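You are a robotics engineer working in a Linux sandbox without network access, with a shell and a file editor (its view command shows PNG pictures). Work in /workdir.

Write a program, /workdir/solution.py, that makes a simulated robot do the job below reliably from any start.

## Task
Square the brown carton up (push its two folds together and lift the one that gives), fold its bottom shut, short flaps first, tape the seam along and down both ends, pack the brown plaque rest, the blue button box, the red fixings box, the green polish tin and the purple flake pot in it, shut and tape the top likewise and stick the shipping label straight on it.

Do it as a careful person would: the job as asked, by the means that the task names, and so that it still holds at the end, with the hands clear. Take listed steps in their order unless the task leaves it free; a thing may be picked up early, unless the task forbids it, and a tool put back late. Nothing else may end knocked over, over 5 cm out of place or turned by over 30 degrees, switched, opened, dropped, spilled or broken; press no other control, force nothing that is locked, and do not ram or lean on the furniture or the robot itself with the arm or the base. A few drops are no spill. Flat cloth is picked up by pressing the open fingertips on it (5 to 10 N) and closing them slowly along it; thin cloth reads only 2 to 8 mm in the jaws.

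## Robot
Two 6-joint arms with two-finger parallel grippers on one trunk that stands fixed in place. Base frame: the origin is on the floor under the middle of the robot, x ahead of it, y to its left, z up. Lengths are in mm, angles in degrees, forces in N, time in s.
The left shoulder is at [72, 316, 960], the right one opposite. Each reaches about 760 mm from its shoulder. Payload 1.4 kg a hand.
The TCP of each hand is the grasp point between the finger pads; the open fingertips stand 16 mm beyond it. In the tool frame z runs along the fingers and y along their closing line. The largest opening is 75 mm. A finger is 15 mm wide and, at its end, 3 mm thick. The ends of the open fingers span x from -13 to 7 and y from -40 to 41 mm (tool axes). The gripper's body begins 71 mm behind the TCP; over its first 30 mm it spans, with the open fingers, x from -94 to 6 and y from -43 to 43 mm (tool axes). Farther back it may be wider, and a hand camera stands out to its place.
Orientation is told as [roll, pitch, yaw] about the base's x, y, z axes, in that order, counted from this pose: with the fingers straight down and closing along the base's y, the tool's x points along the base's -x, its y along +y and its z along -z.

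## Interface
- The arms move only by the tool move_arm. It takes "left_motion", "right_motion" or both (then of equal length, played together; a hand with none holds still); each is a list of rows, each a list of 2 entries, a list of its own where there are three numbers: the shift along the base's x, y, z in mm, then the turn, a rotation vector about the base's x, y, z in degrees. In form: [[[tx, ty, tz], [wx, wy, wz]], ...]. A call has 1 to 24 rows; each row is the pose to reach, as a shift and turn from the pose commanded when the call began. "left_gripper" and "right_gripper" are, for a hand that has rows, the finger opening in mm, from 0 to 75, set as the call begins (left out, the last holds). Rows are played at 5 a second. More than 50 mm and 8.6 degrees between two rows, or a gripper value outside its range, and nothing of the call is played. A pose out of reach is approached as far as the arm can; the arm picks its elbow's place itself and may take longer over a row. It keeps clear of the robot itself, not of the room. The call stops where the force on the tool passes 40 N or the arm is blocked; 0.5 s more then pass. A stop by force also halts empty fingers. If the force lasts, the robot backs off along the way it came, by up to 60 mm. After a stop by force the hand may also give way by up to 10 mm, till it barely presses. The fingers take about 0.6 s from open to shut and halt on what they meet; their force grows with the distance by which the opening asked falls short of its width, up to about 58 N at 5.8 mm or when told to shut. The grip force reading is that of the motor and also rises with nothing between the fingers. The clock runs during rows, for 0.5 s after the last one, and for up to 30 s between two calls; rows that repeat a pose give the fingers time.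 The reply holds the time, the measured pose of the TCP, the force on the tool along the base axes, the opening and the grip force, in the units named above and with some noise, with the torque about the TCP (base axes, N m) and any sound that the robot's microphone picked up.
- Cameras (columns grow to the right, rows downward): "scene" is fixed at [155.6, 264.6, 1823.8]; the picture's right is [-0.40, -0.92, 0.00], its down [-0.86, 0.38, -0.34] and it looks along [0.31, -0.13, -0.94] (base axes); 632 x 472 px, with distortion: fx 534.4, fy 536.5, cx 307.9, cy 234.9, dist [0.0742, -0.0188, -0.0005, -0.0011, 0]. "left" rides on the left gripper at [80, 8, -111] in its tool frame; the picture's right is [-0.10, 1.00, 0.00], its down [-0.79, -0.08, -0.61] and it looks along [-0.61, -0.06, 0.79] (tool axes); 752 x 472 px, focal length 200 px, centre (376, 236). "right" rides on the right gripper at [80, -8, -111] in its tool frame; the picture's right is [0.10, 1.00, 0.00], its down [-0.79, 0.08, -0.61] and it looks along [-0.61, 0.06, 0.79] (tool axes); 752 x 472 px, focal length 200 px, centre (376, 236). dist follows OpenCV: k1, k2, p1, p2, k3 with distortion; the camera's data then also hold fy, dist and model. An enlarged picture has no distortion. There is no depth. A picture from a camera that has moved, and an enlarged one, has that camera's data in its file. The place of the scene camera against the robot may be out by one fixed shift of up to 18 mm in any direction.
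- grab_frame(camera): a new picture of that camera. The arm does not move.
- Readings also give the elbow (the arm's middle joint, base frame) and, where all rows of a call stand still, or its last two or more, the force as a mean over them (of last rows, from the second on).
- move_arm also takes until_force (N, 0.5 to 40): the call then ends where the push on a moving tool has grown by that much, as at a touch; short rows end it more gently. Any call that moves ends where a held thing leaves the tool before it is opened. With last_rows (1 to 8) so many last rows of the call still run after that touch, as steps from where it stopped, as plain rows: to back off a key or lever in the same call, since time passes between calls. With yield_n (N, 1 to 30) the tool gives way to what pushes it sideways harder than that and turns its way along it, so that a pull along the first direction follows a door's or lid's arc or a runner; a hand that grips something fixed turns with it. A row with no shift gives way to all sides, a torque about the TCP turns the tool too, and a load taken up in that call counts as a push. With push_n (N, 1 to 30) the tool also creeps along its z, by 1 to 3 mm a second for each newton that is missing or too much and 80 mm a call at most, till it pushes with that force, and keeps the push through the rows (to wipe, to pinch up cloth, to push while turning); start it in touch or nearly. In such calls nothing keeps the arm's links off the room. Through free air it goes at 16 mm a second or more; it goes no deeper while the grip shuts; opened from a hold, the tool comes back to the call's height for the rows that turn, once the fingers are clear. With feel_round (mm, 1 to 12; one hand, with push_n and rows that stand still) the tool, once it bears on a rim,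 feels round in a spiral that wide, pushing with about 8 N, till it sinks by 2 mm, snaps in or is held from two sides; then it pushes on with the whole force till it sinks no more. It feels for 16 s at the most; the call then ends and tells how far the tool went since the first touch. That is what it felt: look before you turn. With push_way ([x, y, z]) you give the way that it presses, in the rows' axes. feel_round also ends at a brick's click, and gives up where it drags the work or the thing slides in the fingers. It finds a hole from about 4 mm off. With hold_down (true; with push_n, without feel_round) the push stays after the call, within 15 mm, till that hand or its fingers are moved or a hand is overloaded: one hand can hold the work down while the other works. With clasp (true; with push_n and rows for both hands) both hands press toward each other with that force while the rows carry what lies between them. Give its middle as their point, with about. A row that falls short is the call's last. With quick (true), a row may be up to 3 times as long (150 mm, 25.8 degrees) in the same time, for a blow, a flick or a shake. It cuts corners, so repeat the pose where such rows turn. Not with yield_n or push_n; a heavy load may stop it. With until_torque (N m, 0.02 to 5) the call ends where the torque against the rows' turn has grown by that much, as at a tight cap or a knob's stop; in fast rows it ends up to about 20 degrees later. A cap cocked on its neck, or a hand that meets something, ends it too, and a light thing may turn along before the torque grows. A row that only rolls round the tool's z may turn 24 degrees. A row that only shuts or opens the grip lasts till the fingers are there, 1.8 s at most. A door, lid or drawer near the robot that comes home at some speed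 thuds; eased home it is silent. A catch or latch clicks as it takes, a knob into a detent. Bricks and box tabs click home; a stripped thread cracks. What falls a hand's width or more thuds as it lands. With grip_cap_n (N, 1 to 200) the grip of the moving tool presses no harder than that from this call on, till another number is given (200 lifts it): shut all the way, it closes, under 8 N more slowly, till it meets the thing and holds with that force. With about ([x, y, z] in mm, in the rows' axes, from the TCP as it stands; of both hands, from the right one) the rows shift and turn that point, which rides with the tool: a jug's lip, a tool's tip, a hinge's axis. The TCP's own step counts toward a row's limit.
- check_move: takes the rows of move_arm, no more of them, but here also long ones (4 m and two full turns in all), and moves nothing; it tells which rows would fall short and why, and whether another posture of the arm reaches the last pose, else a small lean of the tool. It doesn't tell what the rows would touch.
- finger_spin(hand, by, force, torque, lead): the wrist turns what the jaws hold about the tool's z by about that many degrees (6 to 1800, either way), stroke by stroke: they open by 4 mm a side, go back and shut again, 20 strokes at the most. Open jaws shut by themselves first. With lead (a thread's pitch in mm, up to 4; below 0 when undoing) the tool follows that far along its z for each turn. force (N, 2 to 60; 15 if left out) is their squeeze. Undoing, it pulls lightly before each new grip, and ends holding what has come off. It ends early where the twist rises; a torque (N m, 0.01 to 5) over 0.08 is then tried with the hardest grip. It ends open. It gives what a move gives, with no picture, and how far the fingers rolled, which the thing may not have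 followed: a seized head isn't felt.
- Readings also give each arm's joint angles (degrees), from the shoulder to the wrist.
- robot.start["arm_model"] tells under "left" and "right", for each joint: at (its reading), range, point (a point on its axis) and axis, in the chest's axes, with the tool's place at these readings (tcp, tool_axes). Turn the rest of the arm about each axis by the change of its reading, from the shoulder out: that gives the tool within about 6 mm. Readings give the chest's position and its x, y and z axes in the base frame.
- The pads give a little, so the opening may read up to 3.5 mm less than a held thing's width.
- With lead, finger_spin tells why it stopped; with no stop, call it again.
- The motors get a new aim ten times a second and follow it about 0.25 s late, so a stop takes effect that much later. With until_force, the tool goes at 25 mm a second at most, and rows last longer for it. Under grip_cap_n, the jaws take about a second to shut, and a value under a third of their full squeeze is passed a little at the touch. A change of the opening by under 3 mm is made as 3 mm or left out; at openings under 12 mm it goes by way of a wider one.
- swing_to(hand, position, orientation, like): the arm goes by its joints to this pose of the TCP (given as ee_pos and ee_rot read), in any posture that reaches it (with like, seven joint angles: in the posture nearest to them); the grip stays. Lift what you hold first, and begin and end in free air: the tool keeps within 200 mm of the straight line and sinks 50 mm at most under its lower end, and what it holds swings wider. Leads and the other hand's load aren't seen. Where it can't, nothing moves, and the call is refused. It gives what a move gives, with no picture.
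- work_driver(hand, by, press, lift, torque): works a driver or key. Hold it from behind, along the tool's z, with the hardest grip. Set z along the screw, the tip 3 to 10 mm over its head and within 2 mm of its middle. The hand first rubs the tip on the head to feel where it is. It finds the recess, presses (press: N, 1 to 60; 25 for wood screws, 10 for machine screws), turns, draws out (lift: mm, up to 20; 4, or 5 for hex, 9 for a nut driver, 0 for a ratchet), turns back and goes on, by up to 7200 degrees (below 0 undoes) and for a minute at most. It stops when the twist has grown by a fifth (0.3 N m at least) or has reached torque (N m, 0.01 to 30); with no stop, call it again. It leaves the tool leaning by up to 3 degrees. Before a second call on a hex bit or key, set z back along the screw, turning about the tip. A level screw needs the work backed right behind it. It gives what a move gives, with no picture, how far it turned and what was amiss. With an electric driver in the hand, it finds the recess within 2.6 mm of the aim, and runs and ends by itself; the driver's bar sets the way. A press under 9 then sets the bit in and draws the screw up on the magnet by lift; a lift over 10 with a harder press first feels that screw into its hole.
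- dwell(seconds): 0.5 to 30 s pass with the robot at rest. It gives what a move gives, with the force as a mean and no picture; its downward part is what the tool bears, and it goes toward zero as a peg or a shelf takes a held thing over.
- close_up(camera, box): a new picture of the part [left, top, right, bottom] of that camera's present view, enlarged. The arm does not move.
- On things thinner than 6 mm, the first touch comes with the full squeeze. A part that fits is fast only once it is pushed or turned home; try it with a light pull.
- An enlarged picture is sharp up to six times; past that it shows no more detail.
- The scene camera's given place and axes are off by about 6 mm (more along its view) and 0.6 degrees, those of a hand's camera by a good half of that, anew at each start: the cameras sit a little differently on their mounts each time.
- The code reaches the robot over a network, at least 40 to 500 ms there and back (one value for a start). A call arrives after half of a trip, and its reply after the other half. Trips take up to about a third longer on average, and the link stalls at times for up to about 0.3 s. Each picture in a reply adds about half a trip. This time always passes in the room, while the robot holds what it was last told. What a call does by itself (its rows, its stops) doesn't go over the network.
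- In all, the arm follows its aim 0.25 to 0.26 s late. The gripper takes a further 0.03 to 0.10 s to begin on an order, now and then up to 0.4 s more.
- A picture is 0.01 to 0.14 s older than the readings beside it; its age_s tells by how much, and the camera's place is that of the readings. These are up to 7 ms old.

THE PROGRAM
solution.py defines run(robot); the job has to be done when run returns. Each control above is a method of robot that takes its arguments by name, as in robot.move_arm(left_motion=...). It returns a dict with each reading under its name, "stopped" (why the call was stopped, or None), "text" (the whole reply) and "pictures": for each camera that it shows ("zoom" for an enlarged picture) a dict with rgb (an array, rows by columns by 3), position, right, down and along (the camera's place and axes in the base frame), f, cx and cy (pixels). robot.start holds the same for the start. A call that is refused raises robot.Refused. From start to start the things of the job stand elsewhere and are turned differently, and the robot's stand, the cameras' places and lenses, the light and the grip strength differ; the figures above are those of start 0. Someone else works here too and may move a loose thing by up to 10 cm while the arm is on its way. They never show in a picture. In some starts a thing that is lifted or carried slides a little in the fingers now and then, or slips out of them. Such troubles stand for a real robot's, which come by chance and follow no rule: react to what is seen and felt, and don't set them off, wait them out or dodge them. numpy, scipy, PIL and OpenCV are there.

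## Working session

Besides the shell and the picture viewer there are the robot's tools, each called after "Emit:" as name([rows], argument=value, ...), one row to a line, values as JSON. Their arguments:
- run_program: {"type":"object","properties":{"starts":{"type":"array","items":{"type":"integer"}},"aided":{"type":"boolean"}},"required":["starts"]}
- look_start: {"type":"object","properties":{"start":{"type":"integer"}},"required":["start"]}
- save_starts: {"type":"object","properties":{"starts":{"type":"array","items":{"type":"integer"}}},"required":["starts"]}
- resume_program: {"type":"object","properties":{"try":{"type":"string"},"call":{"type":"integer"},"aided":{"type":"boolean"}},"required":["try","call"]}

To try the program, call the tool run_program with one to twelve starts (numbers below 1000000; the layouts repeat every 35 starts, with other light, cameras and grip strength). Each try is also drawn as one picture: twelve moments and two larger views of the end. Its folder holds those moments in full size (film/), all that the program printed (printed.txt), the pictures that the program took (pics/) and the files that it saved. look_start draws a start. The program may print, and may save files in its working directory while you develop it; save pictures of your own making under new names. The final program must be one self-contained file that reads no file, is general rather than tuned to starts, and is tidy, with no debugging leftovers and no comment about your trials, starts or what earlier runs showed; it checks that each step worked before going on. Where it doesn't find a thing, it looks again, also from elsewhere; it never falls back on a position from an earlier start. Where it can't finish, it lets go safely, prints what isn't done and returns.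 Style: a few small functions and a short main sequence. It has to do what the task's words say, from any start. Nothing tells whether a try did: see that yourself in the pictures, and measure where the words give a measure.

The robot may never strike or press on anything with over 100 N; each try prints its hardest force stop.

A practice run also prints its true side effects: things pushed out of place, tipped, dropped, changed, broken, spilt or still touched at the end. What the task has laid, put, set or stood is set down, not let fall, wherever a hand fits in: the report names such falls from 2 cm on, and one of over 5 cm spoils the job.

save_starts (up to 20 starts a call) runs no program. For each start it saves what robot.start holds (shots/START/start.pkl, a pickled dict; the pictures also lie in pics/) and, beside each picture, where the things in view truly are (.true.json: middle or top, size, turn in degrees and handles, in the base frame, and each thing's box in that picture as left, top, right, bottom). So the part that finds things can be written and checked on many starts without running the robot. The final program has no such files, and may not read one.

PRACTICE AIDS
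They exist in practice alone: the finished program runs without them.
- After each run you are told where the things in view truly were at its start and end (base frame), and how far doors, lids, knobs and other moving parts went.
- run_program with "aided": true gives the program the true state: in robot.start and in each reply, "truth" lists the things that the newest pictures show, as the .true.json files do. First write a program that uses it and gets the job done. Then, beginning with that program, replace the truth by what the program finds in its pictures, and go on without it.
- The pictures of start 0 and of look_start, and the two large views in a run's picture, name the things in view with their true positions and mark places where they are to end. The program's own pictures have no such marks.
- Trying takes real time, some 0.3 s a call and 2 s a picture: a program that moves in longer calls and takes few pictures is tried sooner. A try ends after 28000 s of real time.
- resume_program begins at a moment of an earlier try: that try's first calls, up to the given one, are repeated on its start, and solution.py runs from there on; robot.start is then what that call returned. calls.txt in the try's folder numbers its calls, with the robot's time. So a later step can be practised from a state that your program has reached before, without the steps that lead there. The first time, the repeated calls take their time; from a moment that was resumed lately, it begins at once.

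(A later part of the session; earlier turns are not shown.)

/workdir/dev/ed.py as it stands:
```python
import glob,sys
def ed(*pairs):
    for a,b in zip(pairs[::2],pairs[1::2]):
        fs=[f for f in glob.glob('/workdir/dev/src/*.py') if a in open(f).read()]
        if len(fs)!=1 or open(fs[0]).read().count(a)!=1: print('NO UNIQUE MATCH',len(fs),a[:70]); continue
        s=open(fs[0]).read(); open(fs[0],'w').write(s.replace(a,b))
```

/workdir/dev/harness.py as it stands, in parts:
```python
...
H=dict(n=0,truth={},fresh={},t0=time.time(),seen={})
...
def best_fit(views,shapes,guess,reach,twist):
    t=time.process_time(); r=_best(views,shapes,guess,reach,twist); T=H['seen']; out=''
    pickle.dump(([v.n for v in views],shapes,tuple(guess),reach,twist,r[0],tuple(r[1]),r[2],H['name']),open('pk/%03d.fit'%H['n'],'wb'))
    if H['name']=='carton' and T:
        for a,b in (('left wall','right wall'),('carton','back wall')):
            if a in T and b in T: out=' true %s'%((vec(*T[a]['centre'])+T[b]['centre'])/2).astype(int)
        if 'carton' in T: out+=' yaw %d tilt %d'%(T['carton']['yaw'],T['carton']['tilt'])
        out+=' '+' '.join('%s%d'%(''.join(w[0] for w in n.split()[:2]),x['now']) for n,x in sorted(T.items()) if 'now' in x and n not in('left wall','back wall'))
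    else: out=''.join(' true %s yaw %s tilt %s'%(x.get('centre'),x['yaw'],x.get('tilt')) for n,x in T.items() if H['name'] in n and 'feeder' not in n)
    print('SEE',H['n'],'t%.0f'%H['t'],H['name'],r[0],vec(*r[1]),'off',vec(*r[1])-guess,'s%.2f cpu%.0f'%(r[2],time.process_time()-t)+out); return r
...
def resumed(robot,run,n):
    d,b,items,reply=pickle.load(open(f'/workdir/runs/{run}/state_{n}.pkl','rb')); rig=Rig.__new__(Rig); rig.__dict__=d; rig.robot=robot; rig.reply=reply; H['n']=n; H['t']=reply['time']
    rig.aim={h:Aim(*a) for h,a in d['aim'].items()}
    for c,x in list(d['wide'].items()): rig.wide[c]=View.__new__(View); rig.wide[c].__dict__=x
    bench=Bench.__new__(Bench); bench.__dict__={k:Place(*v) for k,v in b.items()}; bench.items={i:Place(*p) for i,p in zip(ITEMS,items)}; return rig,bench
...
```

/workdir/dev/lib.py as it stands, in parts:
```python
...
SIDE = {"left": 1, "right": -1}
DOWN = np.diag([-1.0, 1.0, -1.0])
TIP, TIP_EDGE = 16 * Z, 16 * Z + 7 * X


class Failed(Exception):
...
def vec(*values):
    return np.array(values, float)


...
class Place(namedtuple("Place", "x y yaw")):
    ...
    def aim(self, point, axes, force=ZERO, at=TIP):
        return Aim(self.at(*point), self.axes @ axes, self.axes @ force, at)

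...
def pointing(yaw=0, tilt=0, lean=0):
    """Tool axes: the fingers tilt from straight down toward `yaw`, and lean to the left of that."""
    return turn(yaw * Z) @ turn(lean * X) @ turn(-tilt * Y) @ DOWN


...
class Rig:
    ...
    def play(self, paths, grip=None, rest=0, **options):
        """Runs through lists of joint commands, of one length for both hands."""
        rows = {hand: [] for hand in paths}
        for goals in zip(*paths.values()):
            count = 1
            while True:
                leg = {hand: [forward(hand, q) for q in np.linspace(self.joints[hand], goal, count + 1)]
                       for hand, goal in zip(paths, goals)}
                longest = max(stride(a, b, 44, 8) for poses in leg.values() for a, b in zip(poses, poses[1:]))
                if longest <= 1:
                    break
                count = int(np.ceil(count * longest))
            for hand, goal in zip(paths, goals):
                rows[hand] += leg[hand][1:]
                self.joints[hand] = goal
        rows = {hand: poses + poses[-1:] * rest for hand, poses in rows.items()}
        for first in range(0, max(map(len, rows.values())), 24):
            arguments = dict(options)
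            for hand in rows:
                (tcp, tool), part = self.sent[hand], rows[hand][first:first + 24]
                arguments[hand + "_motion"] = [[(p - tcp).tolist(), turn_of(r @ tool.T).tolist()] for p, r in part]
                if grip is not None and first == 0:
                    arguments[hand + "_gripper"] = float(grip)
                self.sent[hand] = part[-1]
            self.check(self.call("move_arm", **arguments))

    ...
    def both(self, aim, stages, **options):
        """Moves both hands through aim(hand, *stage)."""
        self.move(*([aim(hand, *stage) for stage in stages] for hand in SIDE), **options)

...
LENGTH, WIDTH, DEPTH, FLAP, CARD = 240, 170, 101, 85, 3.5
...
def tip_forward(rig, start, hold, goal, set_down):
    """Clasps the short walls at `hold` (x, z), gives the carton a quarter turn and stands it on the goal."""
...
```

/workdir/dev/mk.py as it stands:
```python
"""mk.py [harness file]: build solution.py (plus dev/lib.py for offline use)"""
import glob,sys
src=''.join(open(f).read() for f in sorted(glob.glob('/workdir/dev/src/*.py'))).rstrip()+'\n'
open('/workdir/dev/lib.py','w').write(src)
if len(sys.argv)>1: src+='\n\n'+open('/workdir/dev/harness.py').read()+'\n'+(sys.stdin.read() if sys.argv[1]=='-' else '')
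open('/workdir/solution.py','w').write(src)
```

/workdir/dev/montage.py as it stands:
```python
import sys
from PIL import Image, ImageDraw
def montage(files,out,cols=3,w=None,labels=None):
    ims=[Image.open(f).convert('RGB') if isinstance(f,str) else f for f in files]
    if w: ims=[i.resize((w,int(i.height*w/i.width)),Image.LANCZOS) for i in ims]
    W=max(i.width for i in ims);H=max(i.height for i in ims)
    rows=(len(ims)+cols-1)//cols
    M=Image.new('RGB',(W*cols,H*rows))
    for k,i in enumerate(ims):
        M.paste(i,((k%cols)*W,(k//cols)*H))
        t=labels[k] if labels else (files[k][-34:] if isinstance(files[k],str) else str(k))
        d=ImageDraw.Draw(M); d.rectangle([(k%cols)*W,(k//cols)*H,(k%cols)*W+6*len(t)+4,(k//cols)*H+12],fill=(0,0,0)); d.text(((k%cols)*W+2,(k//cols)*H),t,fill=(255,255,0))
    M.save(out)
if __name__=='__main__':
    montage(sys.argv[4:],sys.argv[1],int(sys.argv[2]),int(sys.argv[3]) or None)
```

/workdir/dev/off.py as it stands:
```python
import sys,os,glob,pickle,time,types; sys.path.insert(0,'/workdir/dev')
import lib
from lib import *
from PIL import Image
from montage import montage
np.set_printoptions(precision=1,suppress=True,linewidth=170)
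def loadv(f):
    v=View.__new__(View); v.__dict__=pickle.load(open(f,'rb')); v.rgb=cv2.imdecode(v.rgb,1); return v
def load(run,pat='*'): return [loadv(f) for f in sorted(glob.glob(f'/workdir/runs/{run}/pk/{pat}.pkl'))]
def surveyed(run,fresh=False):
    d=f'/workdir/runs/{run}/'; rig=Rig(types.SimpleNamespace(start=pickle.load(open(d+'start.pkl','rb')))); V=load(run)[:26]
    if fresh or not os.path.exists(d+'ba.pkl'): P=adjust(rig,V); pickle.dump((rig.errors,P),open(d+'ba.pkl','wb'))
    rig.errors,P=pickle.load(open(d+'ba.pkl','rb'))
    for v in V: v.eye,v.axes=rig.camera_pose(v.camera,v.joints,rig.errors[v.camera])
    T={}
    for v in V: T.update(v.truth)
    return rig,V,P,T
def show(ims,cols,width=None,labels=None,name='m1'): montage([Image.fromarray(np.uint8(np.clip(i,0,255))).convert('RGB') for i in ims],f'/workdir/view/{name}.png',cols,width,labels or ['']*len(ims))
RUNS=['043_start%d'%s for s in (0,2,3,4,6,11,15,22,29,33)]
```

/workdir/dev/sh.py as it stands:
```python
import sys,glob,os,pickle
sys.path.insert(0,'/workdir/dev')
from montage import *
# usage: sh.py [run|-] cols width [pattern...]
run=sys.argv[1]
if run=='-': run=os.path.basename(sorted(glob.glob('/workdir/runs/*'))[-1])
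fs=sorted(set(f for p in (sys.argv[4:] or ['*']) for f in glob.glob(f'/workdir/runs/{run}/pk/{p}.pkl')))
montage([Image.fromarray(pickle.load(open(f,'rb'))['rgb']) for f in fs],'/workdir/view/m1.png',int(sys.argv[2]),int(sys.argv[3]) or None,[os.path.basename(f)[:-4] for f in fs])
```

```bash
cd /workdir; cat dev/dry.py; cat dev/lay.py; cat runs/044_start29/printed.txt | head -20 | cut -c1-300; nproc; free -g | head -2; df -h /workdir | tail -1
```

```text
"""kinematic dry run over the layouts: worst IK miss and clearance per primitive"""
from off import *
import lay,inspect,collections
def tp(T,n):
    x=T[n]; p=Place(*x['centre'][:2],x['yaw'])
    if n=='brown carton': p=p.moved(85,0,90)
    if n in('packing board','shipping label','label feeder'): p=p.moved(0,0,90)
    return p
def hand_pts(h,q,w):
    p,R,O,A=chain(h,q); s=SIDE[h]
    P=[(x,y*k,z) for k in (1,-1) for x,y,z in ((7,w/2+23,-53),(-50,w/2+16,-35),(-95,w/2+23,-55),(-94,43,-73),(-94,43,-88),(6,43,-73),(6,43,-88))]+[(87+a,8*s+b,-124+c) for a in(-14,14) for b in(-14,14) for c in(-14,14)]
    P=np.array(P)@R.T+p; n=s*A[4]
    return np.r_[np.c_[P,np.zeros(len(P))],[[*(O[5]+n*k),29] for k in (0,65)],[[*(p+R@vec(-44,0,-115)),28]],[[*O[3],30]]]
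def boxd(P,pl,sx,sy,z0,z1):
    d=(P[:,:3]-pl.at(z=(z0+z1)/2))@pl.axes; e=abs(d)-vec(sx,sy,z1-z0)/2
    return (np.linalg.norm(np.maximum(e,0),axis=1)+np.minimum(e.max(1),0)-P[:,3]).min()
def cyld(P,c,r,z1):
    e=np.c_[np.hypot(*(P[:,:2]-c[:2]).T)-r,P[:,2]-z1]; return (np.linalg.norm(np.maximum(e,0),axis=1)+np.minimum(e.max(1),0)-P[:,3]).min()
class Dry(Rig):
    fake=0
    def call(s,c,**k): return dict(text='',stopped=None)
    def width(s,h): return s.fake
    def solve(s,h,aim):
        q=Rig.solve(s,h,aim); L=s.load[h]; s.load[h]=(0,ZERO); q0=Rig.solve(s,h,aim._replace(force=ZERO)) if aim.force.any() or L[0] else q; s.load[h]=L
        p,R=s.true_pose(h,q0); s.note('lean',-np.linalg.norm(turn_of(R@aim.axes.T)),h[0]); s.note('miss',-np.linalg.norm(p+R@aim.at-aim.point),h[0]); return q0
    def note(s,k,v,what):
        o=s.res[s.stage].get(k)
        if o is None or v<o[0]: s.res[s.stage][k]=(v,what)
    def play(s,paths,grip=None,rest=0,**k):
        for h,path in paths.items():
            if grip is not None: s.w[h]=grip
            for g in path:
                for q in np.linspace(s.joints[h],g,2+int(abs(g-s.joints[h]).max()/8))[1:]:
                    P=hand_pts(h,q,s.w[h]); P[:,2]-=740
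                    for n,f in s.obs.items():
                        if n not in s.skip: s.note('gap',f(P),h[0]+':'+n[:9])
                s.joints[h]=g
def dry(n,only=None):
    T=lay.truth(n); rig=Dry(types.SimpleNamespace(start=lay.start(n))); rig.res=collections.defaultdict(dict); rig.w={'left':0,'right':0}; rig.skip=set()
    b=Bench.__new__(Bench); b.carton=tp(T,'brown carton') if 'brown carton' in T else Place(450,20,0); b.label=tp(T,'shipping label'); b.board=b.label.moved(45,72); b.gun=b.label.moved(43,157); b.items={i:tp(T,i.name) for i in ITEMS}; b.plan()
    ob=tp(T,'order board') if 'order board' in T else Place(*np.mean([p[:2] for p in b.items.values()],0),b.items[ITEMS[0]].yaw)
    rig.obs={'table':lambda P:(P[:,2]-P[:,3]).min(),'oboard':lambda P:boxd(P,ob,200,320,0,15),'roll':lambda P:cyld(P,b.gun.at(39,10),55,73),'roller':lambda P:cyld(P,b.gun.at(135,-35),25,73),'handle':lambda P:boxd(P,b.gun.moved(-92,-18),121,21,0,58),
      'feeder':lambda P:boxd(P,b.label.moved(14),142,120,0,91),'plate':lambda P:boxd(P,Place(0,0,0),280,800,100,160)}
    for i,p in b.items.items(): rig.obs[i.name]=lambda P,i=i,p=p:boxd(P,p,i.length,i.width,0,15+i.height)
    def st(name,f,*a,skip=(),back=True):
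        if only and not any(o in name for o in only): return
        rig.stage=name; rig.skip=set(skip); f(rig,*a)
        if back: stand_back(rig,b.spot.y)
    rig.stage='_'; stand_back(rig,b.spot.y)
    def fake(rig,name,shapes,guess,*a,**k): return list(shapes)[-1],guess
    lib.locate=fake
    def dn(rig,item,place,d,_f=draw_nearer):
        _f(rig,item,place,d); rig.note('drag',-d,''); new=place._replace(yaw=bearing(place)).moved(-d)._replace(yaw=place.yaw); lib.locate=lambda *a,**k:(0,new)
    lib.draw_nearer=dn
    st('drag',drag_flat,b.carton,b.flat); base=b.flat.moved(0,85); st('prise',prise,base); st('overbend',overbend,base,18,b.spot,5); b.carton=b.spot
    st('turn1',stand_bottom_up,b)
    for fl,k in ((BOTTOM_UP,'B'),(UPRIGHT,'U')):
        lib.locate=fake; b.carton=b.spot
        st('short'+k,fold_short_flaps,b,fl); st('bring'+k,bring,b,fl,OPEN,b.taping); b.carton=b.taping; st('long'+k,fold_long_flaps,b,fl,back=False); rig.fake=21
        st('gun'+k,take_gun,b,back=False); st('tape'+k,run_tape,b.carton.moved(yaw=90),fl+105,skip=('roll','roller','handle'),back=False); st('ret'+k,return_gun,b)
        if k=='B':
            st('upright',stand_upright,b); b.carton=b.spot; st('spread',spread_flaps,b.spot)
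            for i in sorted(ITEMS,key=lambda i:np.hypot(b.items[i].x-60,b.items[i].y-300)):
                rig.fake=i.width; del rig.obs[i.name]; rig.obs['carton']=lambda P:min(boxd(P,b.spot,177,247,0,191),boxd(P,b.spot,170,320,150,185)); lib.locate=fake
                st('take '+i.name[:4],take_item,b,i,back=False)
                for j,(x,y,sx,sy,z) in enumerate(((85,0,4,240,191),(-85,0,4,240,191),(0,120,170,4,108),(0,-120,170,4,108))): rig.obs['wall%d'%j]=lambda P,a=(b.spot.moved(x,y),sx,sy,0,z):boxd(P,*a)
                k=ITEMS.index(i); st('put '+i.name[:4],put_item,b.spot,i,38 if k in(0,2) else -24,{0:ITEMS[2],1:ITEMS[4],3:ITEMS[4],4:ITEMS[1]}.get(k),skip=['carton'])
                for j in ['carton']+['wall%d'%j for j in range(4)]: del rig.obs[j]
    st('label',stick_label,b); del rig.res['_']
    return dict(rig.res)
def verbose(n,only):
    mv=Rig.move; sw=Rig.swing
    def rep(s,f):
        s.res[s.stage]={}; f(); r=s.res[s.stage]
        if r['lean'][0]<-4 or r['gap'][0]<10:
            h={'l':'left','r':'right'}[r['lean' if r['lean'][0]<-4 else 'gap'][1][0]]; P=hand_pts(h,s.joints[h],s.w[h]); P[:,2]-=740; o=[f for k,f in s.obs.items() if k[:9]==r['gap'][1][2:]][0]
            print(n,s.stage,h[0],s.aim[h].point.round(),'q',s.joints[h].round(),'lean %d gap %d %s pt%d'%(r['lean'][0],*r['gap'],np.argmin([o(P[i:i+1]) for i in range(len(P))])))
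    def move(s,left=(),right=(),**k):
        for i in range(max(len(left),len(right))): rep(s,lambda:mv(s,left[i:i+1],right[i:i+1],**k))
    Dry.move=move; Dry.swing=lambda s,**k:rep(s,lambda:sw(s,**k)); dry(n,only)
if sys.argv[1:] and sys.argv[1].isdigit(): verbose(int(sys.argv[1]),sys.argv[2:])
elif __name__=='__main__':
    from multiprocessing import Pool
    R=Pool(2).starmap(dry,[(n,sys.argv[1:]) for n in range(35)])
    for st in R[0]:
        out='%-10s'%st
        for k,lim in (('gap',12),('lean',-3),('miss',-2),('drag',0)):
            L=sorted((r[st][k][0],n,r[st][k][1]) for n,r in enumerate(R) if k in r[st] and r[st][k][0]<lim)
            if L: out+=' | %s(%d): '%(k,len(L))+' '.join('%d#%d%s'%x for x in L[:4])
        print(out)
import json,pickle,numpy as np
def truth(s):
    T={}
    for c in ('scene','left','right'):
        for x in json.load(open(f'/workdir/shots/{s}/pics/000_{c}.true.json'))['things']: T.setdefault(x['name'],x)
    return T
def start(s): return pickle.load(open(f'/workdir/shots/{s}/start.pkl','rb'))
if __name__=='__main__':
  names=set()
  for s in range(35):
    T=truth(s); d=start(s); names|=set(T)
    def f(n):
        x=T.get(n)
        if not x: return '      -        '
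        c=x.get('centre',x.get('top')); return '%4d %4d %3d %4d'%(c[0],c[1],c[2],x['yaw'])
    p=d['pictures']['scene']
    print('%2d'%s,'C',f('brown carton inside'),'|G',f('red tape gun'),'|L',f('shipping label'),'|tin',f('green polish tin'),'|cam',p['position'].round().astype(int),int(p['f']))
  print(names)
Traceback (most recent call last):
  File "solution.py", line 1146, in run
    step(rig, bench)
    ~~~~^^^^^^^^^^^^
  File "solution.py", line 1186, in g
    def g(rig,bench,*a,**k): keep(rig,bench,f.__name__); return f(rig,bench,*a,**k)
                                                                ~^^^^^^^^^^^^^^^^^^
  File "solution.py", line 862, in stand_bottom_up
    turn_over(rig, bench, SHEARS[90], standing(BOTTOM_UP), (0, 138), (50, 136))
    ~~~~~~~~~^^^^^^^^^^^^^^^^^^^^^^^^^^^^^^^^^^^^^^^^^^^^^^^^^^^^^^^^^^^^^^^^^^
  File "solution.py", line 1186, in g
    def g(rig,bench,*a,**k): keep(rig,bench,f.__name__); return f(rig,bench,*a,**k)
                                                                ~^^^^^^^^^^^^^^^^^^
  File "solution.py", line 856, in turn_over
    if see_carton(rig, bench, {False: before, True: after}, bench.spot):
       ~~~~~~~~~~^^^^^^^^^^^^^^^^^^^^^^^^^^^^^^^^^^^^^^^^^^^^^^^^^^^^^^
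2
               total        used        free      shared  buff/cache   available
Mem:               3           0           3           0           0           3
/dev/vda        252G  2.9G   79G   4% /
```

```bash
cd /workdir/dev; python - <<'E'
from ed import ed
ed('''        for first in range(0, max(map(len, rows.values())), 24):''','''        for first in range(0, max(map(len, rows.values())), MOST_ROWS):''',
'rows[hand][first:first + 24]','rows[hand][first:first + MOST_ROWS]',
'''TIP, TIP_EDGE = 16 * Z, 16 * Z + 7 * X
''','''TIP, TIP_EDGE = 16 * Z, 16 * Z + 7 * X
MOST_ROWS = 24
''')
s=open('harness.py').read()
s=s.replace('''    return r
def look(''','''    if c=='move_arm' and H.get('film'): snap(s)
    return r
def cart(T):
    out=''
    for a,b in (('left wall','right wall'),('carton','back wall')):
        if a in T and b in T: out=' true %s'%((vec(*T[a]['centre'])+T[b]['centre'])/2).astype(int)
    if 'carton' in T: out+=' yaw %d tilt %d'%(T['carton']['yaw'],T['carton']['tilt'])
    return out+' '+' '.join('%s%d'%(''.join(w[0] for w in n.split()[:2]),x['now']) for n,x in sorted(T.items()) if 'now' in x and n not in('left wall','back wall') and (abs(x['now'])>=1 or 'wall' in n))
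def snap(rig,cam=None,at=None,r=None):
    f=H.get('film') or (0,(430,0,80),260,'scene',()); c=vec(*(at if at is not None else f[1])); r=r or f[2]
    v=rig.look(cam or f[3],c+r*vec(X,-X,Y,-Y)*(.75,1,0)); T=v.truth
    print('   snap',v.n,cart(T),*['| %s %s y%d t%d'%(n[:10],vec(*x['centre']).astype(int),x['yaw'],x.get('tilt',0)) for n,x in T.items() if any(w in n for w in f[4]) and 'centre' in x]); return v
def film(n,at=(430,0,80),r=260,cam='scene',names=()):
    global MOST_ROWS
    MOST_ROWS=n or 24; H['film']=n and (n,at,r,cam,names)
def look(''')
a=s.index("    if H['name']=='carton' and T:"); b=s.index("    else: out=''.join")
s=s[:a]+"    if H['name']=='carton' and T: out=cart(T)\n"+s[b:]
s+='''main=run
def run(robot):
    try: main(robot)
    except BaseException as e: print('EXC',repr(e)[:300],['%s:%d'%(f.name,f.lineno) for f in traceback.extract_tb(e.__traceback__)][-7:])
'''
open('harness.py','w').write(s)
open('sh.py','w').write('''from off import *
# usage: sh.py [run|-] cols width [first last | pattern]
run=sys.argv[1]
if run=='-': run=os.path.basename(sorted(glob.glob('/workdir/runs/*'))[-1])
a=sys.argv[4:]
if a and a[0].isdigit(): V=[v for v in load(run,'*'+(a[2] if a[2:] else '')) if int(a[0])<=v.n<=int(a[1])]
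else: V=[v for p in a or ['*'] for v in load(run,p)]
show([v.rgb for v in V],int(sys.argv[2]),int(sys.argv[3]) or None,['%d'%v.n for v in V])
''')
E
python mk.py - <<'E'
def main(robot):
    rig,bench=resumed(robot,'044_start29',77); film(3)
    tip_forward(rig,bench.carton,vec(0,138),bench.spot,vec(50,136))
E
```

```text
(no output)
```

Emit:
resume_program(try="044_start29", call=77, aided=true)

```text
start 29: the program ran to its end; ended at 232 s after 38 calls; force stops 0; side effects: none; picture: runs/045_start29/film.png
truly, at the start (base frame, mm): brown carton middle [428.0, 80.0, 742.0], turned -85.0 degrees; brown plaque rest middle [417.0, 469.0, 767.0], turned 58.0 degrees; brown carton inside top [383.0, 76.0, 828.0], turned -85.0 degrees; blue button box middle [598.0, 305.0, 769.0], turned 58.0 degrees; red fixings box middle [570.0, 422.0, 770.0], turned 58.0 degrees; green polish tin middle [460.0, 396.0, 766.0], turned 58.0 degrees; purple flake pot middle [512.0, 334.0, 774.0], turned 58.0 degrees; shipping label middle [463.0, -480.0, 830.0], turned -92.0 degrees; label feeder middle [489.0, -481.0, 792.0], turned -92.0 degrees; packing board middle [510.0, -410.0, 747.0], turned -92.0 degrees; red tape gun middle [511.0, -325.0, 784.0], turned -2.0 degrees; brown carton right bottom flap middle [357.0, -133.0, 745.0], turned to -0.0 degrees (shut 90.0, open 0.0); brown carton back bottom flap middle [350.0, -98.0, 752.0], turned to 0.0 degrees (shut 90.0, open 0.0); brown carton right wall middle [447.0, -125.0, 745.0], turned to 2.0 degrees (shut 90.0, open 0.0); brown carton back wall middle [444.0, -89.0, 752.0], turned to 178.0 degrees (shut 90.0, open 0.0); order board middle [522.0, 392.0, 747.0], turned 58.0 degrees
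truly, at the end (base frame, mm): brown carton middle [451.0, 108.0, 742.0], turned -79.0 degrees; brown plaque rest middle [417.0, 469.0, 767.0], turned 58.0 degrees; brown carton inside top [407.0, 99.0, 828.0], turned -79.0 degrees; blue button box middle [598.0, 305.0, 769.0], turned 58.0 degrees; red fixings box middle [570.0, 422.0, 770.0], turned 58.0 degrees; green polish tin middle [460.0, 396.0, 766.0], turned 58.0 degrees; purple flake pot middle [512.0, 334.0, 774.0], turned 58.0 degrees; shipping label middle [463.0, -480.0, 830.0], turned -92.0 degrees; brown carton left wall middle [438.0, 172.0, 809.0], turned to 49.0 degrees (shut 90.0, open 0.0); brown carton left top flap middle [526.0, 189.0, 809.0], turned to 0.6 degrees (shut 90.0, open 0.0); brown carton left bottom flap middle [349.0, 155.0, 809.0], turned to -0.0 degrees (shut 90.0, open 0.0); brown carton right bottom flap middle [397.0, -84.0, 806.0], turned to 0.0 degrees (shut 90.0, open 0.0); brown carton back wall middle [472.0, -2.0, 874.0], turned to 131.0 degrees (shut 90.0, open 0.0); brown carton right wall middle [485.0, -66.0, 807.0], turned to 49.0 degrees (shut 90.0, open 0.0); brown carton back top flap middle [564.0, 17.0, 874.0], turned to 0.2 degrees (shut 90.0, open 0.0); brown carton back bottom flap middle [380.0, -20.0, 874.0], turned to 0.1 degrees (shut 90.0, open 0.0)
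truly, parts that move: brown carton right bottom flap turns from 90 (shut) to 0 (open) degrees: -0 at the start, -0 to -0 on the way, 0 at the end; brown carton back bottom flap turns from 90 (shut) to 0 (open) degrees: 0 at the start, 0 to 0.1 on the way, 0.1 at the end; brown carton right wall turns from 90 (shut) to 0 (open) degrees: 2 at the start, 2 to 135 on the way, 49 at the end; brown carton back wall turns from 90 (shut) to 0 (open) degrees: 178 at the start, 45 to 178 on the way, 131 at the end; brown carton left top flap turns from 90 (shut) to 0 (open) degrees: 0 at the start, 0 to 0.6 on the way, 0.6 at the end; brown carton left wall turns from 90 (shut) to 0 (open) degrees: 2 at the start, 2 to 135 on the way, 49 at the end; brown carton left bottom flap turns from 90 (shut) to 0 (open) degrees: 0 at the start, 0 to 0 on the way, -0 at the end; brown carton back top flap turns from 90 (shut) to 0 (open) degrees: 0 at the start, 0 to 0.2 on the way, 0.2 at the end
```

```bash
cd /workdir; ./L | cut -c1-170 | tail -42
```

```text
## 045_start29
    . 78 t202 tip_forward:816 l [330 276 271] e[-80 143 133] F[-1 -1 -2] w44 r [ 330 -281  270] e[ -76 -118  132] F[-2  1 -1] w44
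   snap 79  true [413 -26 828] yaw -93 tilt 0 rw90
    . 80 t203 tip_forward:816 l [344 256 256] e[-66 123 118] F[ 0  0 -1] w44 r [ 344 -265  255] e[ -61 -101  117] F[0 0 0] w44
   snap 81  true [413 -26 828] yaw -93 tilt 0 rw90
    . 82 t205 tip_forward:816 l [359 234 241] e[-51 101 103] F[0 0 0] w44 r [ 359 -249  240] e[-46 -85 102] F[0 1 1] w44
   snap 83  true [413 -26 828] yaw -93 tilt 0 rw90
    . 84 t207 tip_forward:816 l [375 213 223] e[-35  79  85] F[0 1 0] w44 r [ 374 -232  224] e[-31 -69  86] F[0 0 1] w44
   snap 85  true [413 -26 828] yaw -93 tilt 0 rw90
    . 86 t208 tip_forward:816 l [394 191 211] e[-16  58  73] F[0 0 2] w44 r [ 389 -215  210] e[-16 -51  72] F[ 0 -2  1] w44
   snap 87  true [413 -26 828] yaw -93 tilt 0 rw90
    . 88 t210 tip_forward:816 l [408 170 196] e[-2 36 58] F[1 2 1] w44 r [ 404 -197  196] e[ -2 -34  58] F[ 0 -1  2] w44
   snap 89  true [413 -26 828] yaw -93 tilt 0 rw90
    . 90 t212 tip_forward:816 l [405 133 130] e[-5 -1 -8] F[1 1 2] w44 r [ 399 -161  129] e[-7  2 -9] F[ 1 -1  1] w44
   snap 91  true [413 -26 828] yaw -93 tilt 0 rw90
    . 92 t214 tip_forward:817 l [410 104 136] e[ 0 -5 -2] F[-1 12  3] w44 r [ 404 -134  137] e[-2  5 -1] F[  0 -12   1] w44
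   snap 93  true [419 -26 828] yaw -93 tilt 0 rw90
    . 94 t215 tip_forward:817 l [410 103 137] e[ 0 -5 -1] F[ 1 12  4] w44 r [ 405 -134  138] e[-1  4  0] F[ -1 -11  -2] w44
   snap 95  true [419 -26 828] yaw -93 tilt 0 rw90
    . 96 t217 tip_forward:818 l [412 108 189] e[-48 -15  23] F[ 0 10 -4] w44 r [ 408 -129  190] e[-52  -6  24] F[ -1 -10  -3] w44
   snap 97  true [416 -21 876] yaw -93 tilt 5 rw90
    . 98 t219 tip_forward:818 l [421 119 205] e[-39  -5  39] F[ 0  8 -2] w44 r [ 419 -118  203] e[-41   5  37] F[-1 -8 -2] w44
   snap 99  true [413 -11 895] yaw -93 tilt 20 rw91
    . 100 t220 tip_forward:818 l [446 111 206] e[-14 -12  40] F[-4  2  0] w44 r [ 449 -110  208] e[-11  13  42] F[-2 -3  0] w44
   snap 101  true [451   0 885] yaw -78 tilt 20 rw64
    . 102 t222 tip_forward:818 l [459 109 198] e[ -1 -14  32] F[-3  0  1] w44 r [ 458 -107  197] e[-2 16 31] F[-3  0  0] w44
   snap 103  true [464  26 825] yaw -77 tilt 0 rw73
    . 104 t224 tip_forward:818 l [459 107 182] e[ -1 -16  16] F[-3  0  0] w44 r [ 459 -108  181] e[-1 15 15] F[-3  2  1] w44
   snap 105  true [464  26 825] yaw -76 tilt 0 rw73
    . 106 t225 tip_forward:818 l [463 105 176] e[  3 -19  10] F[-3 -1  2] w44 r [ 463 -109  172] e[ 3 15  6] F[-3 -1  1] w44
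   snap 107  true [464  28 819] yaw -77 tilt 0 rw62
    . 108 t227 tip_forward:820 l [457 106 149] e[ -3 -18  13] F[ 0 -1  2] w44 r [ 457 -108  146] e[-3 15 10] F[-1 -1  2] w44
   snap 109  true [461  48 805] yaw -79 tilt 0 rw46
    . 110 t228 tip_forward:820 l [458 106 148] e[ -2 -18  12] F[0 0 2] w44 r [ 457 -108  145] e[-3 15  9] F[-1  0  2] w44
   snap 111  true [461  48 805] yaw -79 tilt 0 rw46
    . 112 t230 tip_forward:821 l [464 142 146] e[ 4 -1  2] F[-4 -1  1] w44 r [ 465 -141  145] e[5 2 1] F[-4  1  0] w44
   snap 113  true [461  53 808] yaw -79 tilt 0 rw48
    . 114 t231 tip_forward:822 l [464 178 205] e[ 4 -1 -1] F[3 1 0] w44 r [ 460 -175  204] e[ 0  3 -2] F[ 3 -1 -1] w44
   snap 115  true [461  53 808] yaw -79 tilt 0 rw49
10:45:35
```

```bash
cd /workdir/dev; python sh.py - 2 560 95 101
```

```text
(no output)
```

View /workdir/view/m1.png

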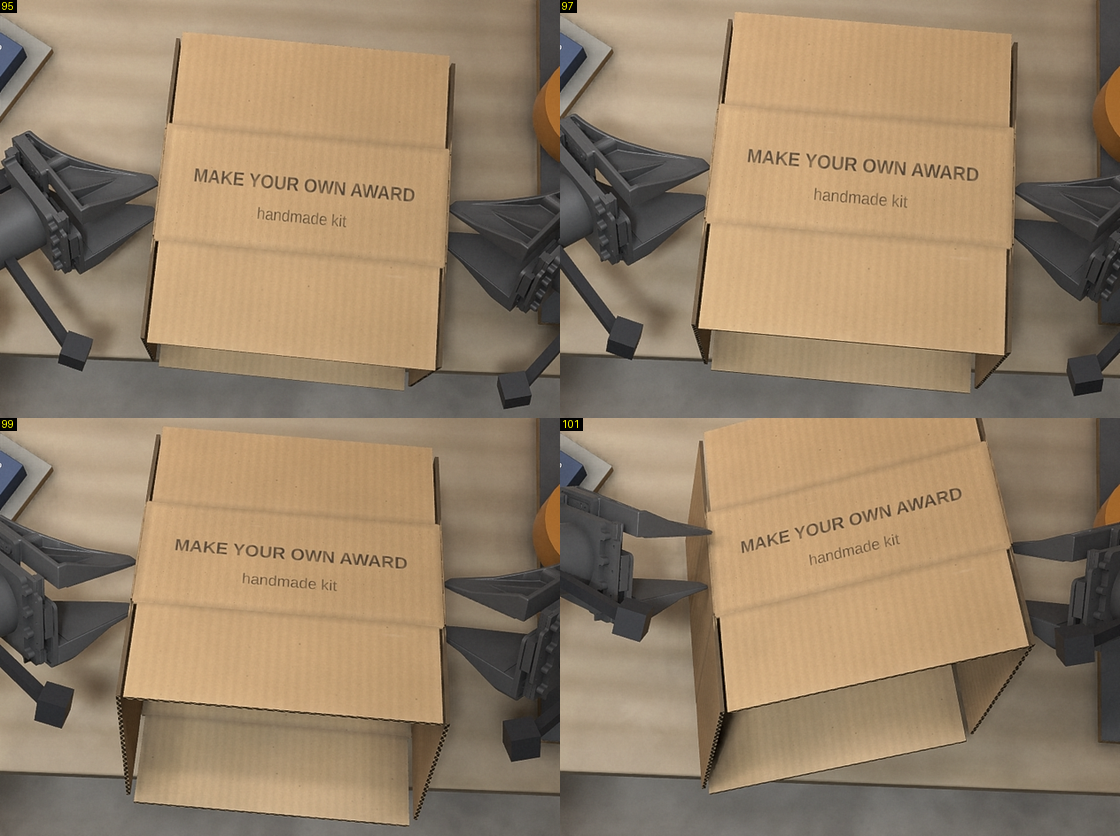

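```bash
cd /workdir; ls runs/045_start29/film; cd dev; python - <<'E'
from off import *
fs=sorted(glob.glob('/workdir/runs/045_start29/film/*.png'))
show([np.array(Image.open(f).convert('RGB')) for f in fs[6:10]],2,560,[f[-10:] for f in fs[6:10]])
E
```

```text
00_0s.png
01_12s.png
02_29s.png
03_36s.png
04_78s.png
05_102s.png
06_127s.png
07_156s.png
08_186s.png
09_196s.png
10_219s.png
11_232s.png
```

View /workdir/view/m1.png

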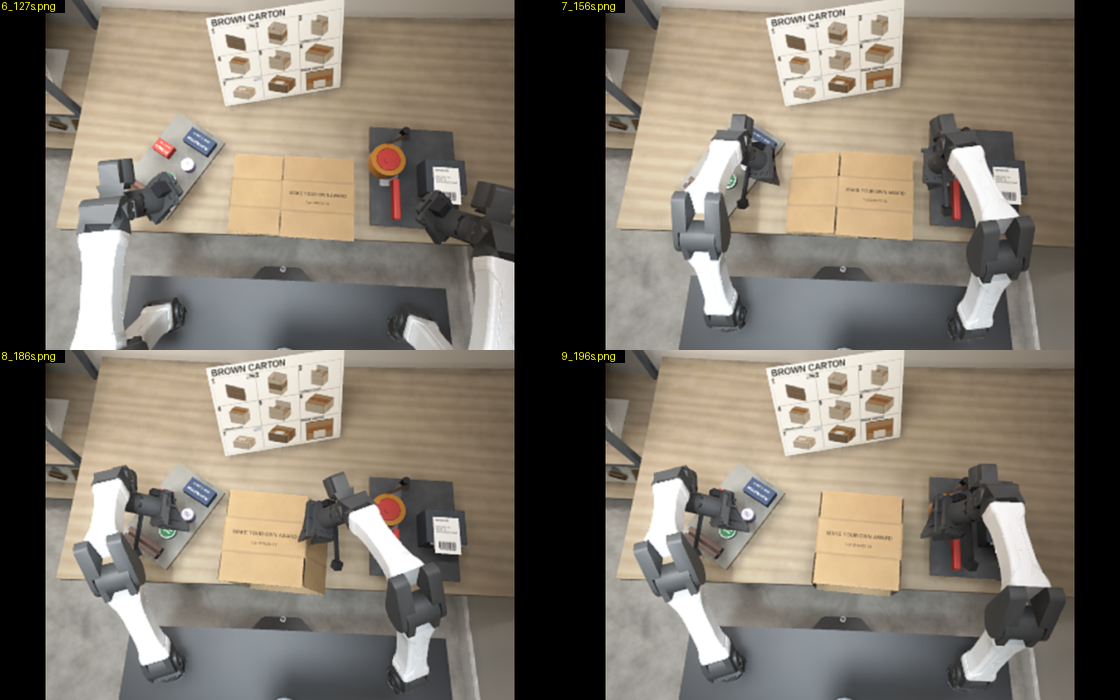

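```bash
cd /workdir/dev; python mk.py - <<'E'
def clasp(hand, place, point, pitch, spread, force=8, away=0):
        s = SIDE[hand]
        return place.aim((point[0], s * (LENGTH / 2 + CARD + away), point[1]), pointing(90 * s, -spread, s * pitch),
                         -s * force * Y, TIP_EDGE)
def main(robot):
    rig,bench=resumed(robot,'044_start29',77); start=bench.carton; goal=bench.spot; hold=vec(0,138); set_down=vec(50,136)
    rig.both(clasp, [(start, hold + (0, 60), -50, 50, 0, 60), (start, hold, -68, 50, 0, 25)], grip=44)
    rig.both(clasp, [(start, hold, -68, 50, 0), (start, hold, -68, 50)], step=15, rest=2)
    rig.both(clasp, [(start, hold + (0, 40), -68, 50), (goal, (0, 205), -53, 48)],step=25)
    film(1,(430,0,150),220,names=('left wall','right wall')); snap(rig)
    rig.both(clasp, [(goal, (set_down[0], 200), -23, 42)], step=25)
E
```

```text
(no output)
```

Emit:
resume_program(try="044_start29", call=77, aided=true)

```text
start 29: the program ran to its end; ended at 209 s after 4 calls; force stops 0; side effects: carton right is still touched; carton left is still touched; picture: runs/046_start29/film.png
truly, at the start (base frame, mm): brown carton middle [428.0, 80.0, 742.0], turned -85.0 degrees; brown plaque rest middle [417.0, 469.0, 767.0], turned 58.0 degrees; brown carton inside top [383.0, 76.0, 828.0], turned -85.0 degrees; blue button box middle [598.0, 305.0, 769.0], turned 58.0 degrees; red fixings box middle [570.0, 422.0, 770.0], turned 58.0 degrees; green polish tin middle [460.0, 396.0, 766.0], turned 58.0 degrees; purple flake pot middle [512.0, 334.0, 774.0], turned 58.0 degrees; shipping label middle [463.0, -480.0, 830.0], turned -92.0 degrees; label feeder middle [489.0, -481.0, 792.0], turned -92.0 degrees;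 packing board middle [510.0, -410.0, 747.0], turned -92.0 degrees; red tape gun middle [511.0, -325.0, 784.0], turned -2.0 degrees; brown carton right bottom flap middle [357.0, -133.0, 745.0], turned to -0.0 degrees (shut 90.0, open 0.0); brown carton back bottom flap middle [350.0, -98.0, 752.0], turned to 0.0 degrees (shut 90.0, open 0.0); brown carton right wall middle [447.0, -125.0, 745.0], turned to 2.0 degrees (shut 90.0, open 0.0); brown carton back wall middle [444.0, -89.0, 752.0], turned to 178.0 degrees (shut 90.0, open 0.0); order board middle [522.0, 392.0, 747.0], turned 58.0 degrees
truly, at the end (base frame, mm): brown plaque rest middle [417.0, 469.0, 767.0], turned 58.0 degrees; brown carton inside top [365.0, -10.0, 905.0], turned -92.0 degrees; blue button box middle [598.0, 305.0, 769.0], turned 58.0 degrees; red fixings box middle [570.0, 422.0, 770.0], turned 58.0 degrees; green polish tin middle [460.0, 396.0, 766.0], turned 58.0 degrees; purple flake pot middle [512.0, 334.0, 774.0], turned 58.0 degrees; shipping label middle [463.0, -480.0, 830.0], turned -92.0 degrees; brown carton left wall middle [413.0, 112.0, 894.0], turned to 90.6 degrees (shut 90.0, open 0.0); brown carton right wall middle [403.0, -132.0, 894.0], turned to 90.6 degrees (shut 90.0, open 0.0); brown carton left bottom flap middle [326.0, 115.0, 917.0], turned to -0.0 degrees (shut 90.0, open 0.0); brown carton right bottom flap middle [316.0, -129.0, 916.0], turned to 0.0 degrees (shut 90.0, open 0.0); brown carton right top flap middle [490.0, -135.0, 870.0], turned to -0.0 degrees (shut 90.0, open 0.0); brown carton left top flap middle [500.0, 108.0, 871.0], turned to 0.6 degrees (shut 90.0, open 0.0); brown carton back wall middle [430.0, -10.0, 978.0], turned to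 89.4 degrees (shut 90.0, open 0.0); brown carton back bottom flap middle [340.0, -7.0, 1002.0], turned to 0.0 degrees (shut 90.0, open 0.0); brown carton back top flap middle [521.0, -14.0, 954.0], turned to 0.0 degrees (shut 90.0, open 0.0)
truly, parts that move: brown carton right bottom flap turns from 90 (shut) to 0 (open) degrees: -0 at the start, -0 to -0 on the way, 0 at the end; brown carton back bottom flap turns from 90 (shut) to 0 (open) degrees: 0 at the start, 0 to 0 on the way, 0 at the end; brown carton right wall turns from 90 (shut) to 0 (open) degrees: 2 at the start, 2 to 90.6 on the way, 90.6 at the end; brown carton back wall turns from 90 (shut) to 0 (open) degrees: 178 at the start, 89.4 to 178 on the way, 89.4 at the end; brown carton left bottom flap turns from 90 (shut) to 0 (open) degrees: -0 at the start, -0 to -0 on the way, -0 at the end; brown carton left wall turns from 90 (shut) to 0 (open) degrees: 90.5 at the start, 90.1 to 90.6 on the way, 90.6 at the end; brown carton right top flap turns from 90 (shut) to 0 (open) degrees: -0 at the start, -0 to -0 on the way, -0 at the end; brown carton left top flap turns from 90 (shut) to 0 (open) degrees: 0.6 at the start, 0.6 to 0.6 on the way, 0.6 at the end
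```

```bash
cd /workdir; ./L | cut -c1-170 | tail -42; cd dev; python sh.py - 3 440 78 100
```

```text
## 046_start29
    . 78 t205 main:1215 l [406 134 131] e[-4  1 -7] F[0 1 2] w44 r [ 403 -164  135] e[-3 -1 -3] F[0 0 1] w44
    . 79 t207 main:1216 l [406 105 137] e[-4 -4 -1] F[1 9 0] w44 r [ 404 -134  136] e[-2  5 -2] F[ 0 -9  1] w44
    . 80 t209 main:1217 l [410 120 206] e[ 0 -4  1] F[ 0  8 -4] w44 r [ 410 -118  204] e[ 0  5 -1] F[ 0 -8 -3] w44
EXC KeyError('yaw') ['run:1206', 'main:1218', 'snap:1172']
10:46:50
```

View /workdir/view/m1.png

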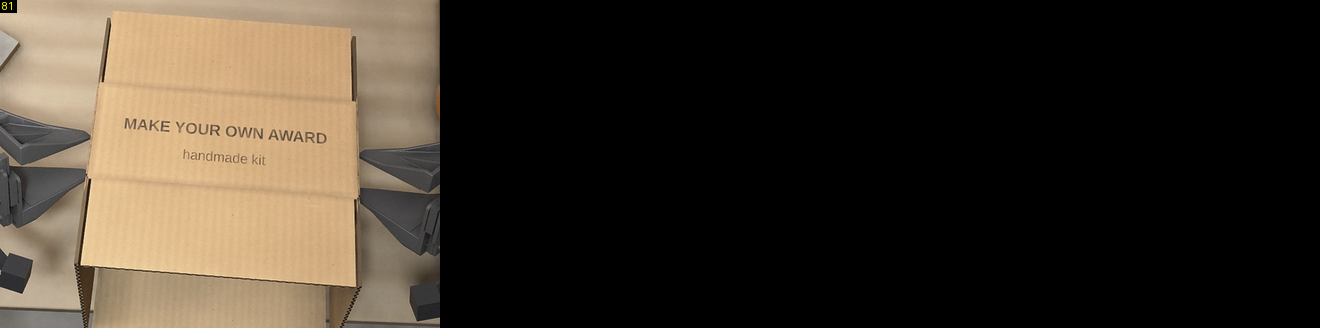

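```bash
cd /workdir/dev; sed -i "s/,x\['yaw'\],x.get('tilt',0)) for n,x in T.items() if any/,x.get('yaw',0),x.get('tilt',0)) for n,x in T.items() if any/; s/(x.get('centre'),x\['yaw'\],/(x.get('centre'),x.get('yaw'),/" harness.py; sed -i "s/,x\['yaw'\],x.get('tilt',0)) for n,x in T.items() if any/,x.get('yaw',0),x.get('tilt',0)) for n,x in T.items() if any/" ../solution.py
```

```text
(no output)
```

Emit:
resume_program(try="044_start29", call=77, aided=true)

```text
start 29: the program ran to its end; ended at 215 s after 14 calls; force stops 0; side effects: carton right is still touched; carton left is still touched; carton right bottom is still touched; picture: runs/047_start29/film.png
truly, at the start (base frame, mm): brown carton middle [428.0, 80.0, 742.0], turned -85.0 degrees; brown plaque rest middle [417.0, 469.0, 767.0], turned 58.0 degrees; brown carton inside top [383.0, 76.0, 828.0], turned -85.0 degrees; blue button box middle [598.0, 305.0, 769.0], turned 58.0 degrees; red fixings box middle [570.0, 422.0, 770.0], turned 58.0 degrees; green polish tin middle [460.0, 396.0, 766.0], turned 58.0 degrees; purple flake pot middle [512.0, 334.0, 774.0], turned 58.0 degrees; shipping label middle [463.0, -480.0, 830.0], turned -92.0 degrees; label feeder middle [489.0, -481.0, 792.0], turned -92.0 degrees; packing board middle [510.0, -410.0, 747.0], turned -92.0 degrees; red tape gun middle [511.0, -325.0, 784.0], turned -2.0 degrees; brown carton right bottom flap middle [357.0, -133.0, 745.0], turned to -0.0 degrees (shut 90.0, open 0.0); brown carton back bottom flap middle [350.0, -98.0, 752.0], turned to 0.0 degrees (shut 90.0, open 0.0); brown carton right wall middle [447.0, -125.0, 745.0], turned to 2.0 degrees (shut 90.0, open 0.0); brown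 carton back wall middle [444.0, -89.0, 752.0], turned to 178.0 degrees (shut 90.0, open 0.0); order board middle [522.0, 392.0, 747.0], turned 58.0 degrees
truly, at the end (base frame, mm): brown carton middle [430.0, 15.0, 817.0], turned -73.0 degrees; brown plaque rest middle [417.0, 469.0, 767.0], turned 58.0 degrees; brown carton inside top [412.0, 35.0, 911.0], turned -73.0 degrees; blue button box middle [598.0, 305.0, 769.0], turned 58.0 degrees; red fixings box middle [570.0, 422.0, 770.0], turned 58.0 degrees; green polish tin middle [460.0, 396.0, 766.0], turned 58.0 degrees; purple flake pot middle [512.0, 334.0, 774.0], turned 58.0 degrees; shipping label middle [463.0, -480.0, 830.0], turned -92.0 degrees; brown carton right bottom flap middle [412.0, -128.0, 957.0], turned to 0.0 degrees (shut 90.0, open 0.0); brown carton right wall middle [495.0, -112.0, 926.0], turned to 60.6 degrees (shut 90.0, open 0.0); brown carton left wall middle [429.0, 114.0, 866.0], turned to 60.6 degrees (shut 90.0, open 0.0); brown carton left bottom flap middle [346.0, 98.0, 897.0], turned to -0.0 degrees (shut 90.0, open 0.0); brown carton back bottom flap middle [408.0, -29.0, 1008.0], turned to 0.0 degrees (shut 90.0, open 0.0); brown carton left top flap middle [512.0, 130.0, 835.0], turned to 0.6 degrees (shut 90.0, open 0.0); brown carton back wall middle [494.0, -12.0, 975.0], turned to 119.4 degrees (shut 90.0, open 0.0); brown carton right top flap middle [578.0, -96.0, 895.0], turned to -0.0 degrees (shut 90.0, open 0.0)
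truly, parts that move: brown carton right bottom flap turns from 90 (shut) to 0 (open) degrees: -0 at the start, -0 to -0 on the way, 0 at the end; brown carton back bottom flap turns from 90 (shut) to 0 (open) degrees: 0 at the start, 0 to 0 on the way, 0 at the end; brown carton right wall turns from 90 (shut) to 0 (open) degrees: 2 at the start, 2 to 90.6 on the way, 60.6 at the end; brown carton back wall turns from 90 (shut) to 0 (open) degrees: 178 at the start, 89.4 to 178 on the way, 119.4 at the end; brown carton left bottom flap turns from 90 (shut) to 0 (open) degrees: -0 at the start, -0 to -0 on the way, -0 at the end; brown carton left wall turns from 90 (shut) to 0 (open) degrees: 90.5 at the start, 60.6 to 90.6 on the way, 60.6 at the end; brown carton right top flap turns from 90 (shut) to 0 (open) degrees: -0 at the start, -0 to -0 on the way, -0 at the end; brown carton left top flap turns from 90 (shut) to 0 (open) degrees: 0.6 at the start, 0.6 to 0.6 on the way, 0.6 at the end
```

```bash
cd /workdir; ./L | cut -c1-170 | tail -42; cd dev; python sh.py - 3 440 78 100
```

```text
## 047_start29
    . 78 t205 main:1215 l [404 135 128] e[ -6   2 -10] F[0 1 1] w44 r [ 399 -163  131] e[-6  0 -7] F[0 0 0] w44
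    . 79 t207 main:1216 l [406 105 137] e[-3 -3 -1] F[ 1 10  0] w44 r [ 403 -133  137] e[-3  6 -1] F[ -1 -10   0] w44
    . 80 t209 main:1217 l [410 120 205] e[ 0 -4  0] F[ 1  8 -4] w44 r [ 410 -118  205] e[0 5 0] F[ 0 -9 -3] w44
   snap 81  true [408 -10 894] rw90 | left wall [413 112 894] y0 t0 | right wall [ 403 -132  894] y0 t0
    . 82 t210 main:1219 l [420 120 204] e[-40  -3   4] F[-2 10 -2] w44 r [ 420 -118  207] e[-40   6   7] F[-3 -9 -1] w44
   snap 83  true [413 -10 896] yaw -92 tilt 20 rw90 | left wall [419 112 896] y0 t0 | right wall [ 408 -132  898] y0 t0
    . 84 t211 main:1219 l [430 119 205] e[-30  -4   5] F[-3  8  0] w44 r [ 432 -116  208] e[-28   8   8] F[-2 -8  1] w44
   snap 85  true [418  -9 882] yaw -88 tilt 21 rw80 | right wall [ 423 -129  900] y0 t0 | left wall [414 111 863] y0 t0
    . 86 t212 main:1219 l [436 114 205] e[-24  -9   5] F[-3  3  0] w44 r [ 439 -112  209] e[-21  12   9] F[-1 -3 -1] w44
   snap 87  true [443  -2 894] yaw -77 tilt 24 rw67 | right wall [ 470 -118  922] y0 t0 | left wall [417 113 866] y0 t0
    . 88 t214 main:1219 l [446 111 208] e[-14 -13   8] F[-2  2 -1] w44 r [ 446 -110  209] e[-14  14   9] F[-2 -2 -1] w44
   snap 89  true [454   0 897] yaw -74 tilt 26 rw63 | right wall [ 486 -114  928] y0 t0 | left wall [423 113 868] y0 t0
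    . 90 t215 main:1219 l [455 108 209] e[ -5 -15   9] F[-2  3  0] w44 r [ 455 -108  210] e[-5 15 10] F[-1 -2 -1] w44
   snap 91  true [462   1 897] yaw -73 tilt 26 rw60 | right wall [ 496 -112  928] y0 t0 | left wall [429 114 867] y0 t0
10:47:44
```

View /workdir/view/m1.png

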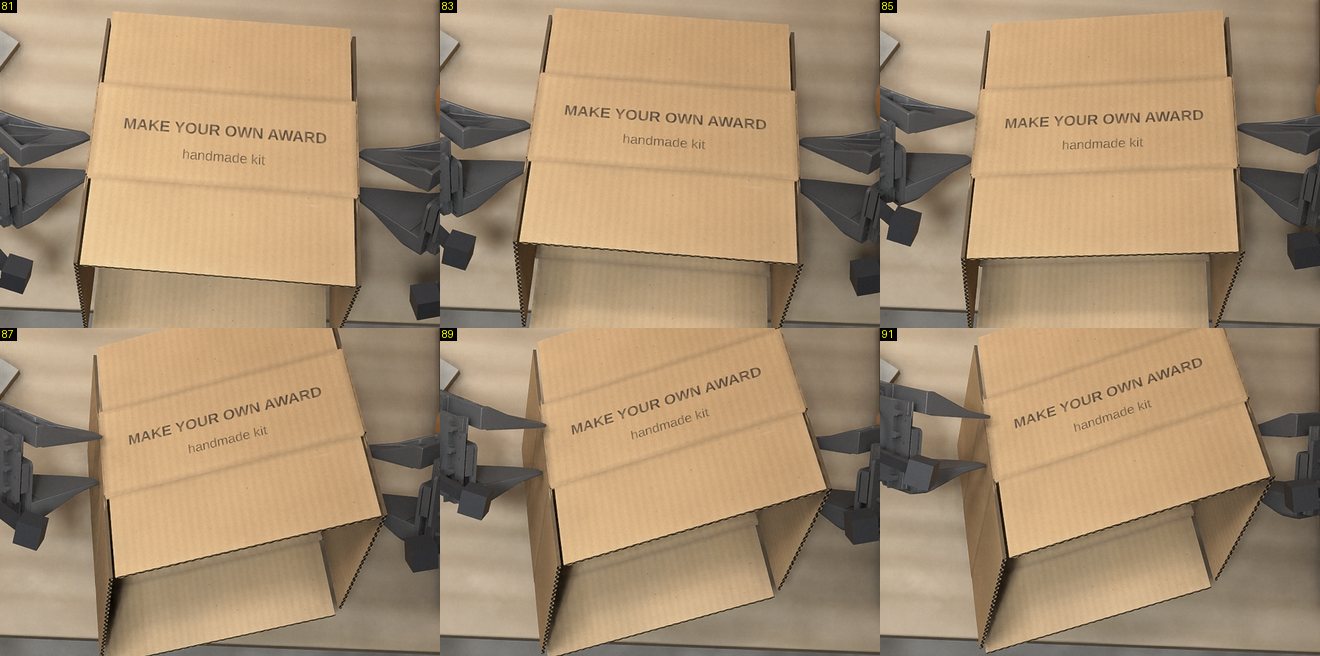

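```bash
cd /workdir/dev; python mk.py - <<'E'
def clasp(hand, place, point, pitch, spread, force=8, away=0):
        s = SIDE[hand]
        return place.aim((point[0], s * (LENGTH / 2 + CARD + away), point[1]), pointing(90 * s, -spread, s * pitch),
                         -s * force * Y, TIP_EDGE)
def main(robot):
    rig,bench=resumed(robot,'044_start29',77); start=bench.carton; goal=bench.spot; hold=vec(0,138); set_down=vec(50,136)
    rig.both(clasp, [(start, hold + (0, 60), -50, 50, 0, 60), (start, hold, -68, 58, 0, 25)], grip=44)
    rig.both(clasp, [(start, hold, -68, 58, 0), (start, hold, -68, 58)], step=15, rest=2)
    film(24,(430,0,150),220,names=('left wall','right wall'))
    rig.both(clasp, [(start, hold + (0, 40), -68, 58), (goal, (0, 205), -53, 58)],step=25)
    rig.both(clasp, [(goal, (set_down[0], 200), -23, 58)], step=25)
    rig.both(clasp, [(goal, (0, 205), -53, 58),(goal,(0,150),-68,58)], step=25)
    for sp in (53,48,44,40,35,30,24): print(sp); rig.both(clasp, [(goal,(0,150),-68,sp)], step=25)
E
```

```text
(no output)
```

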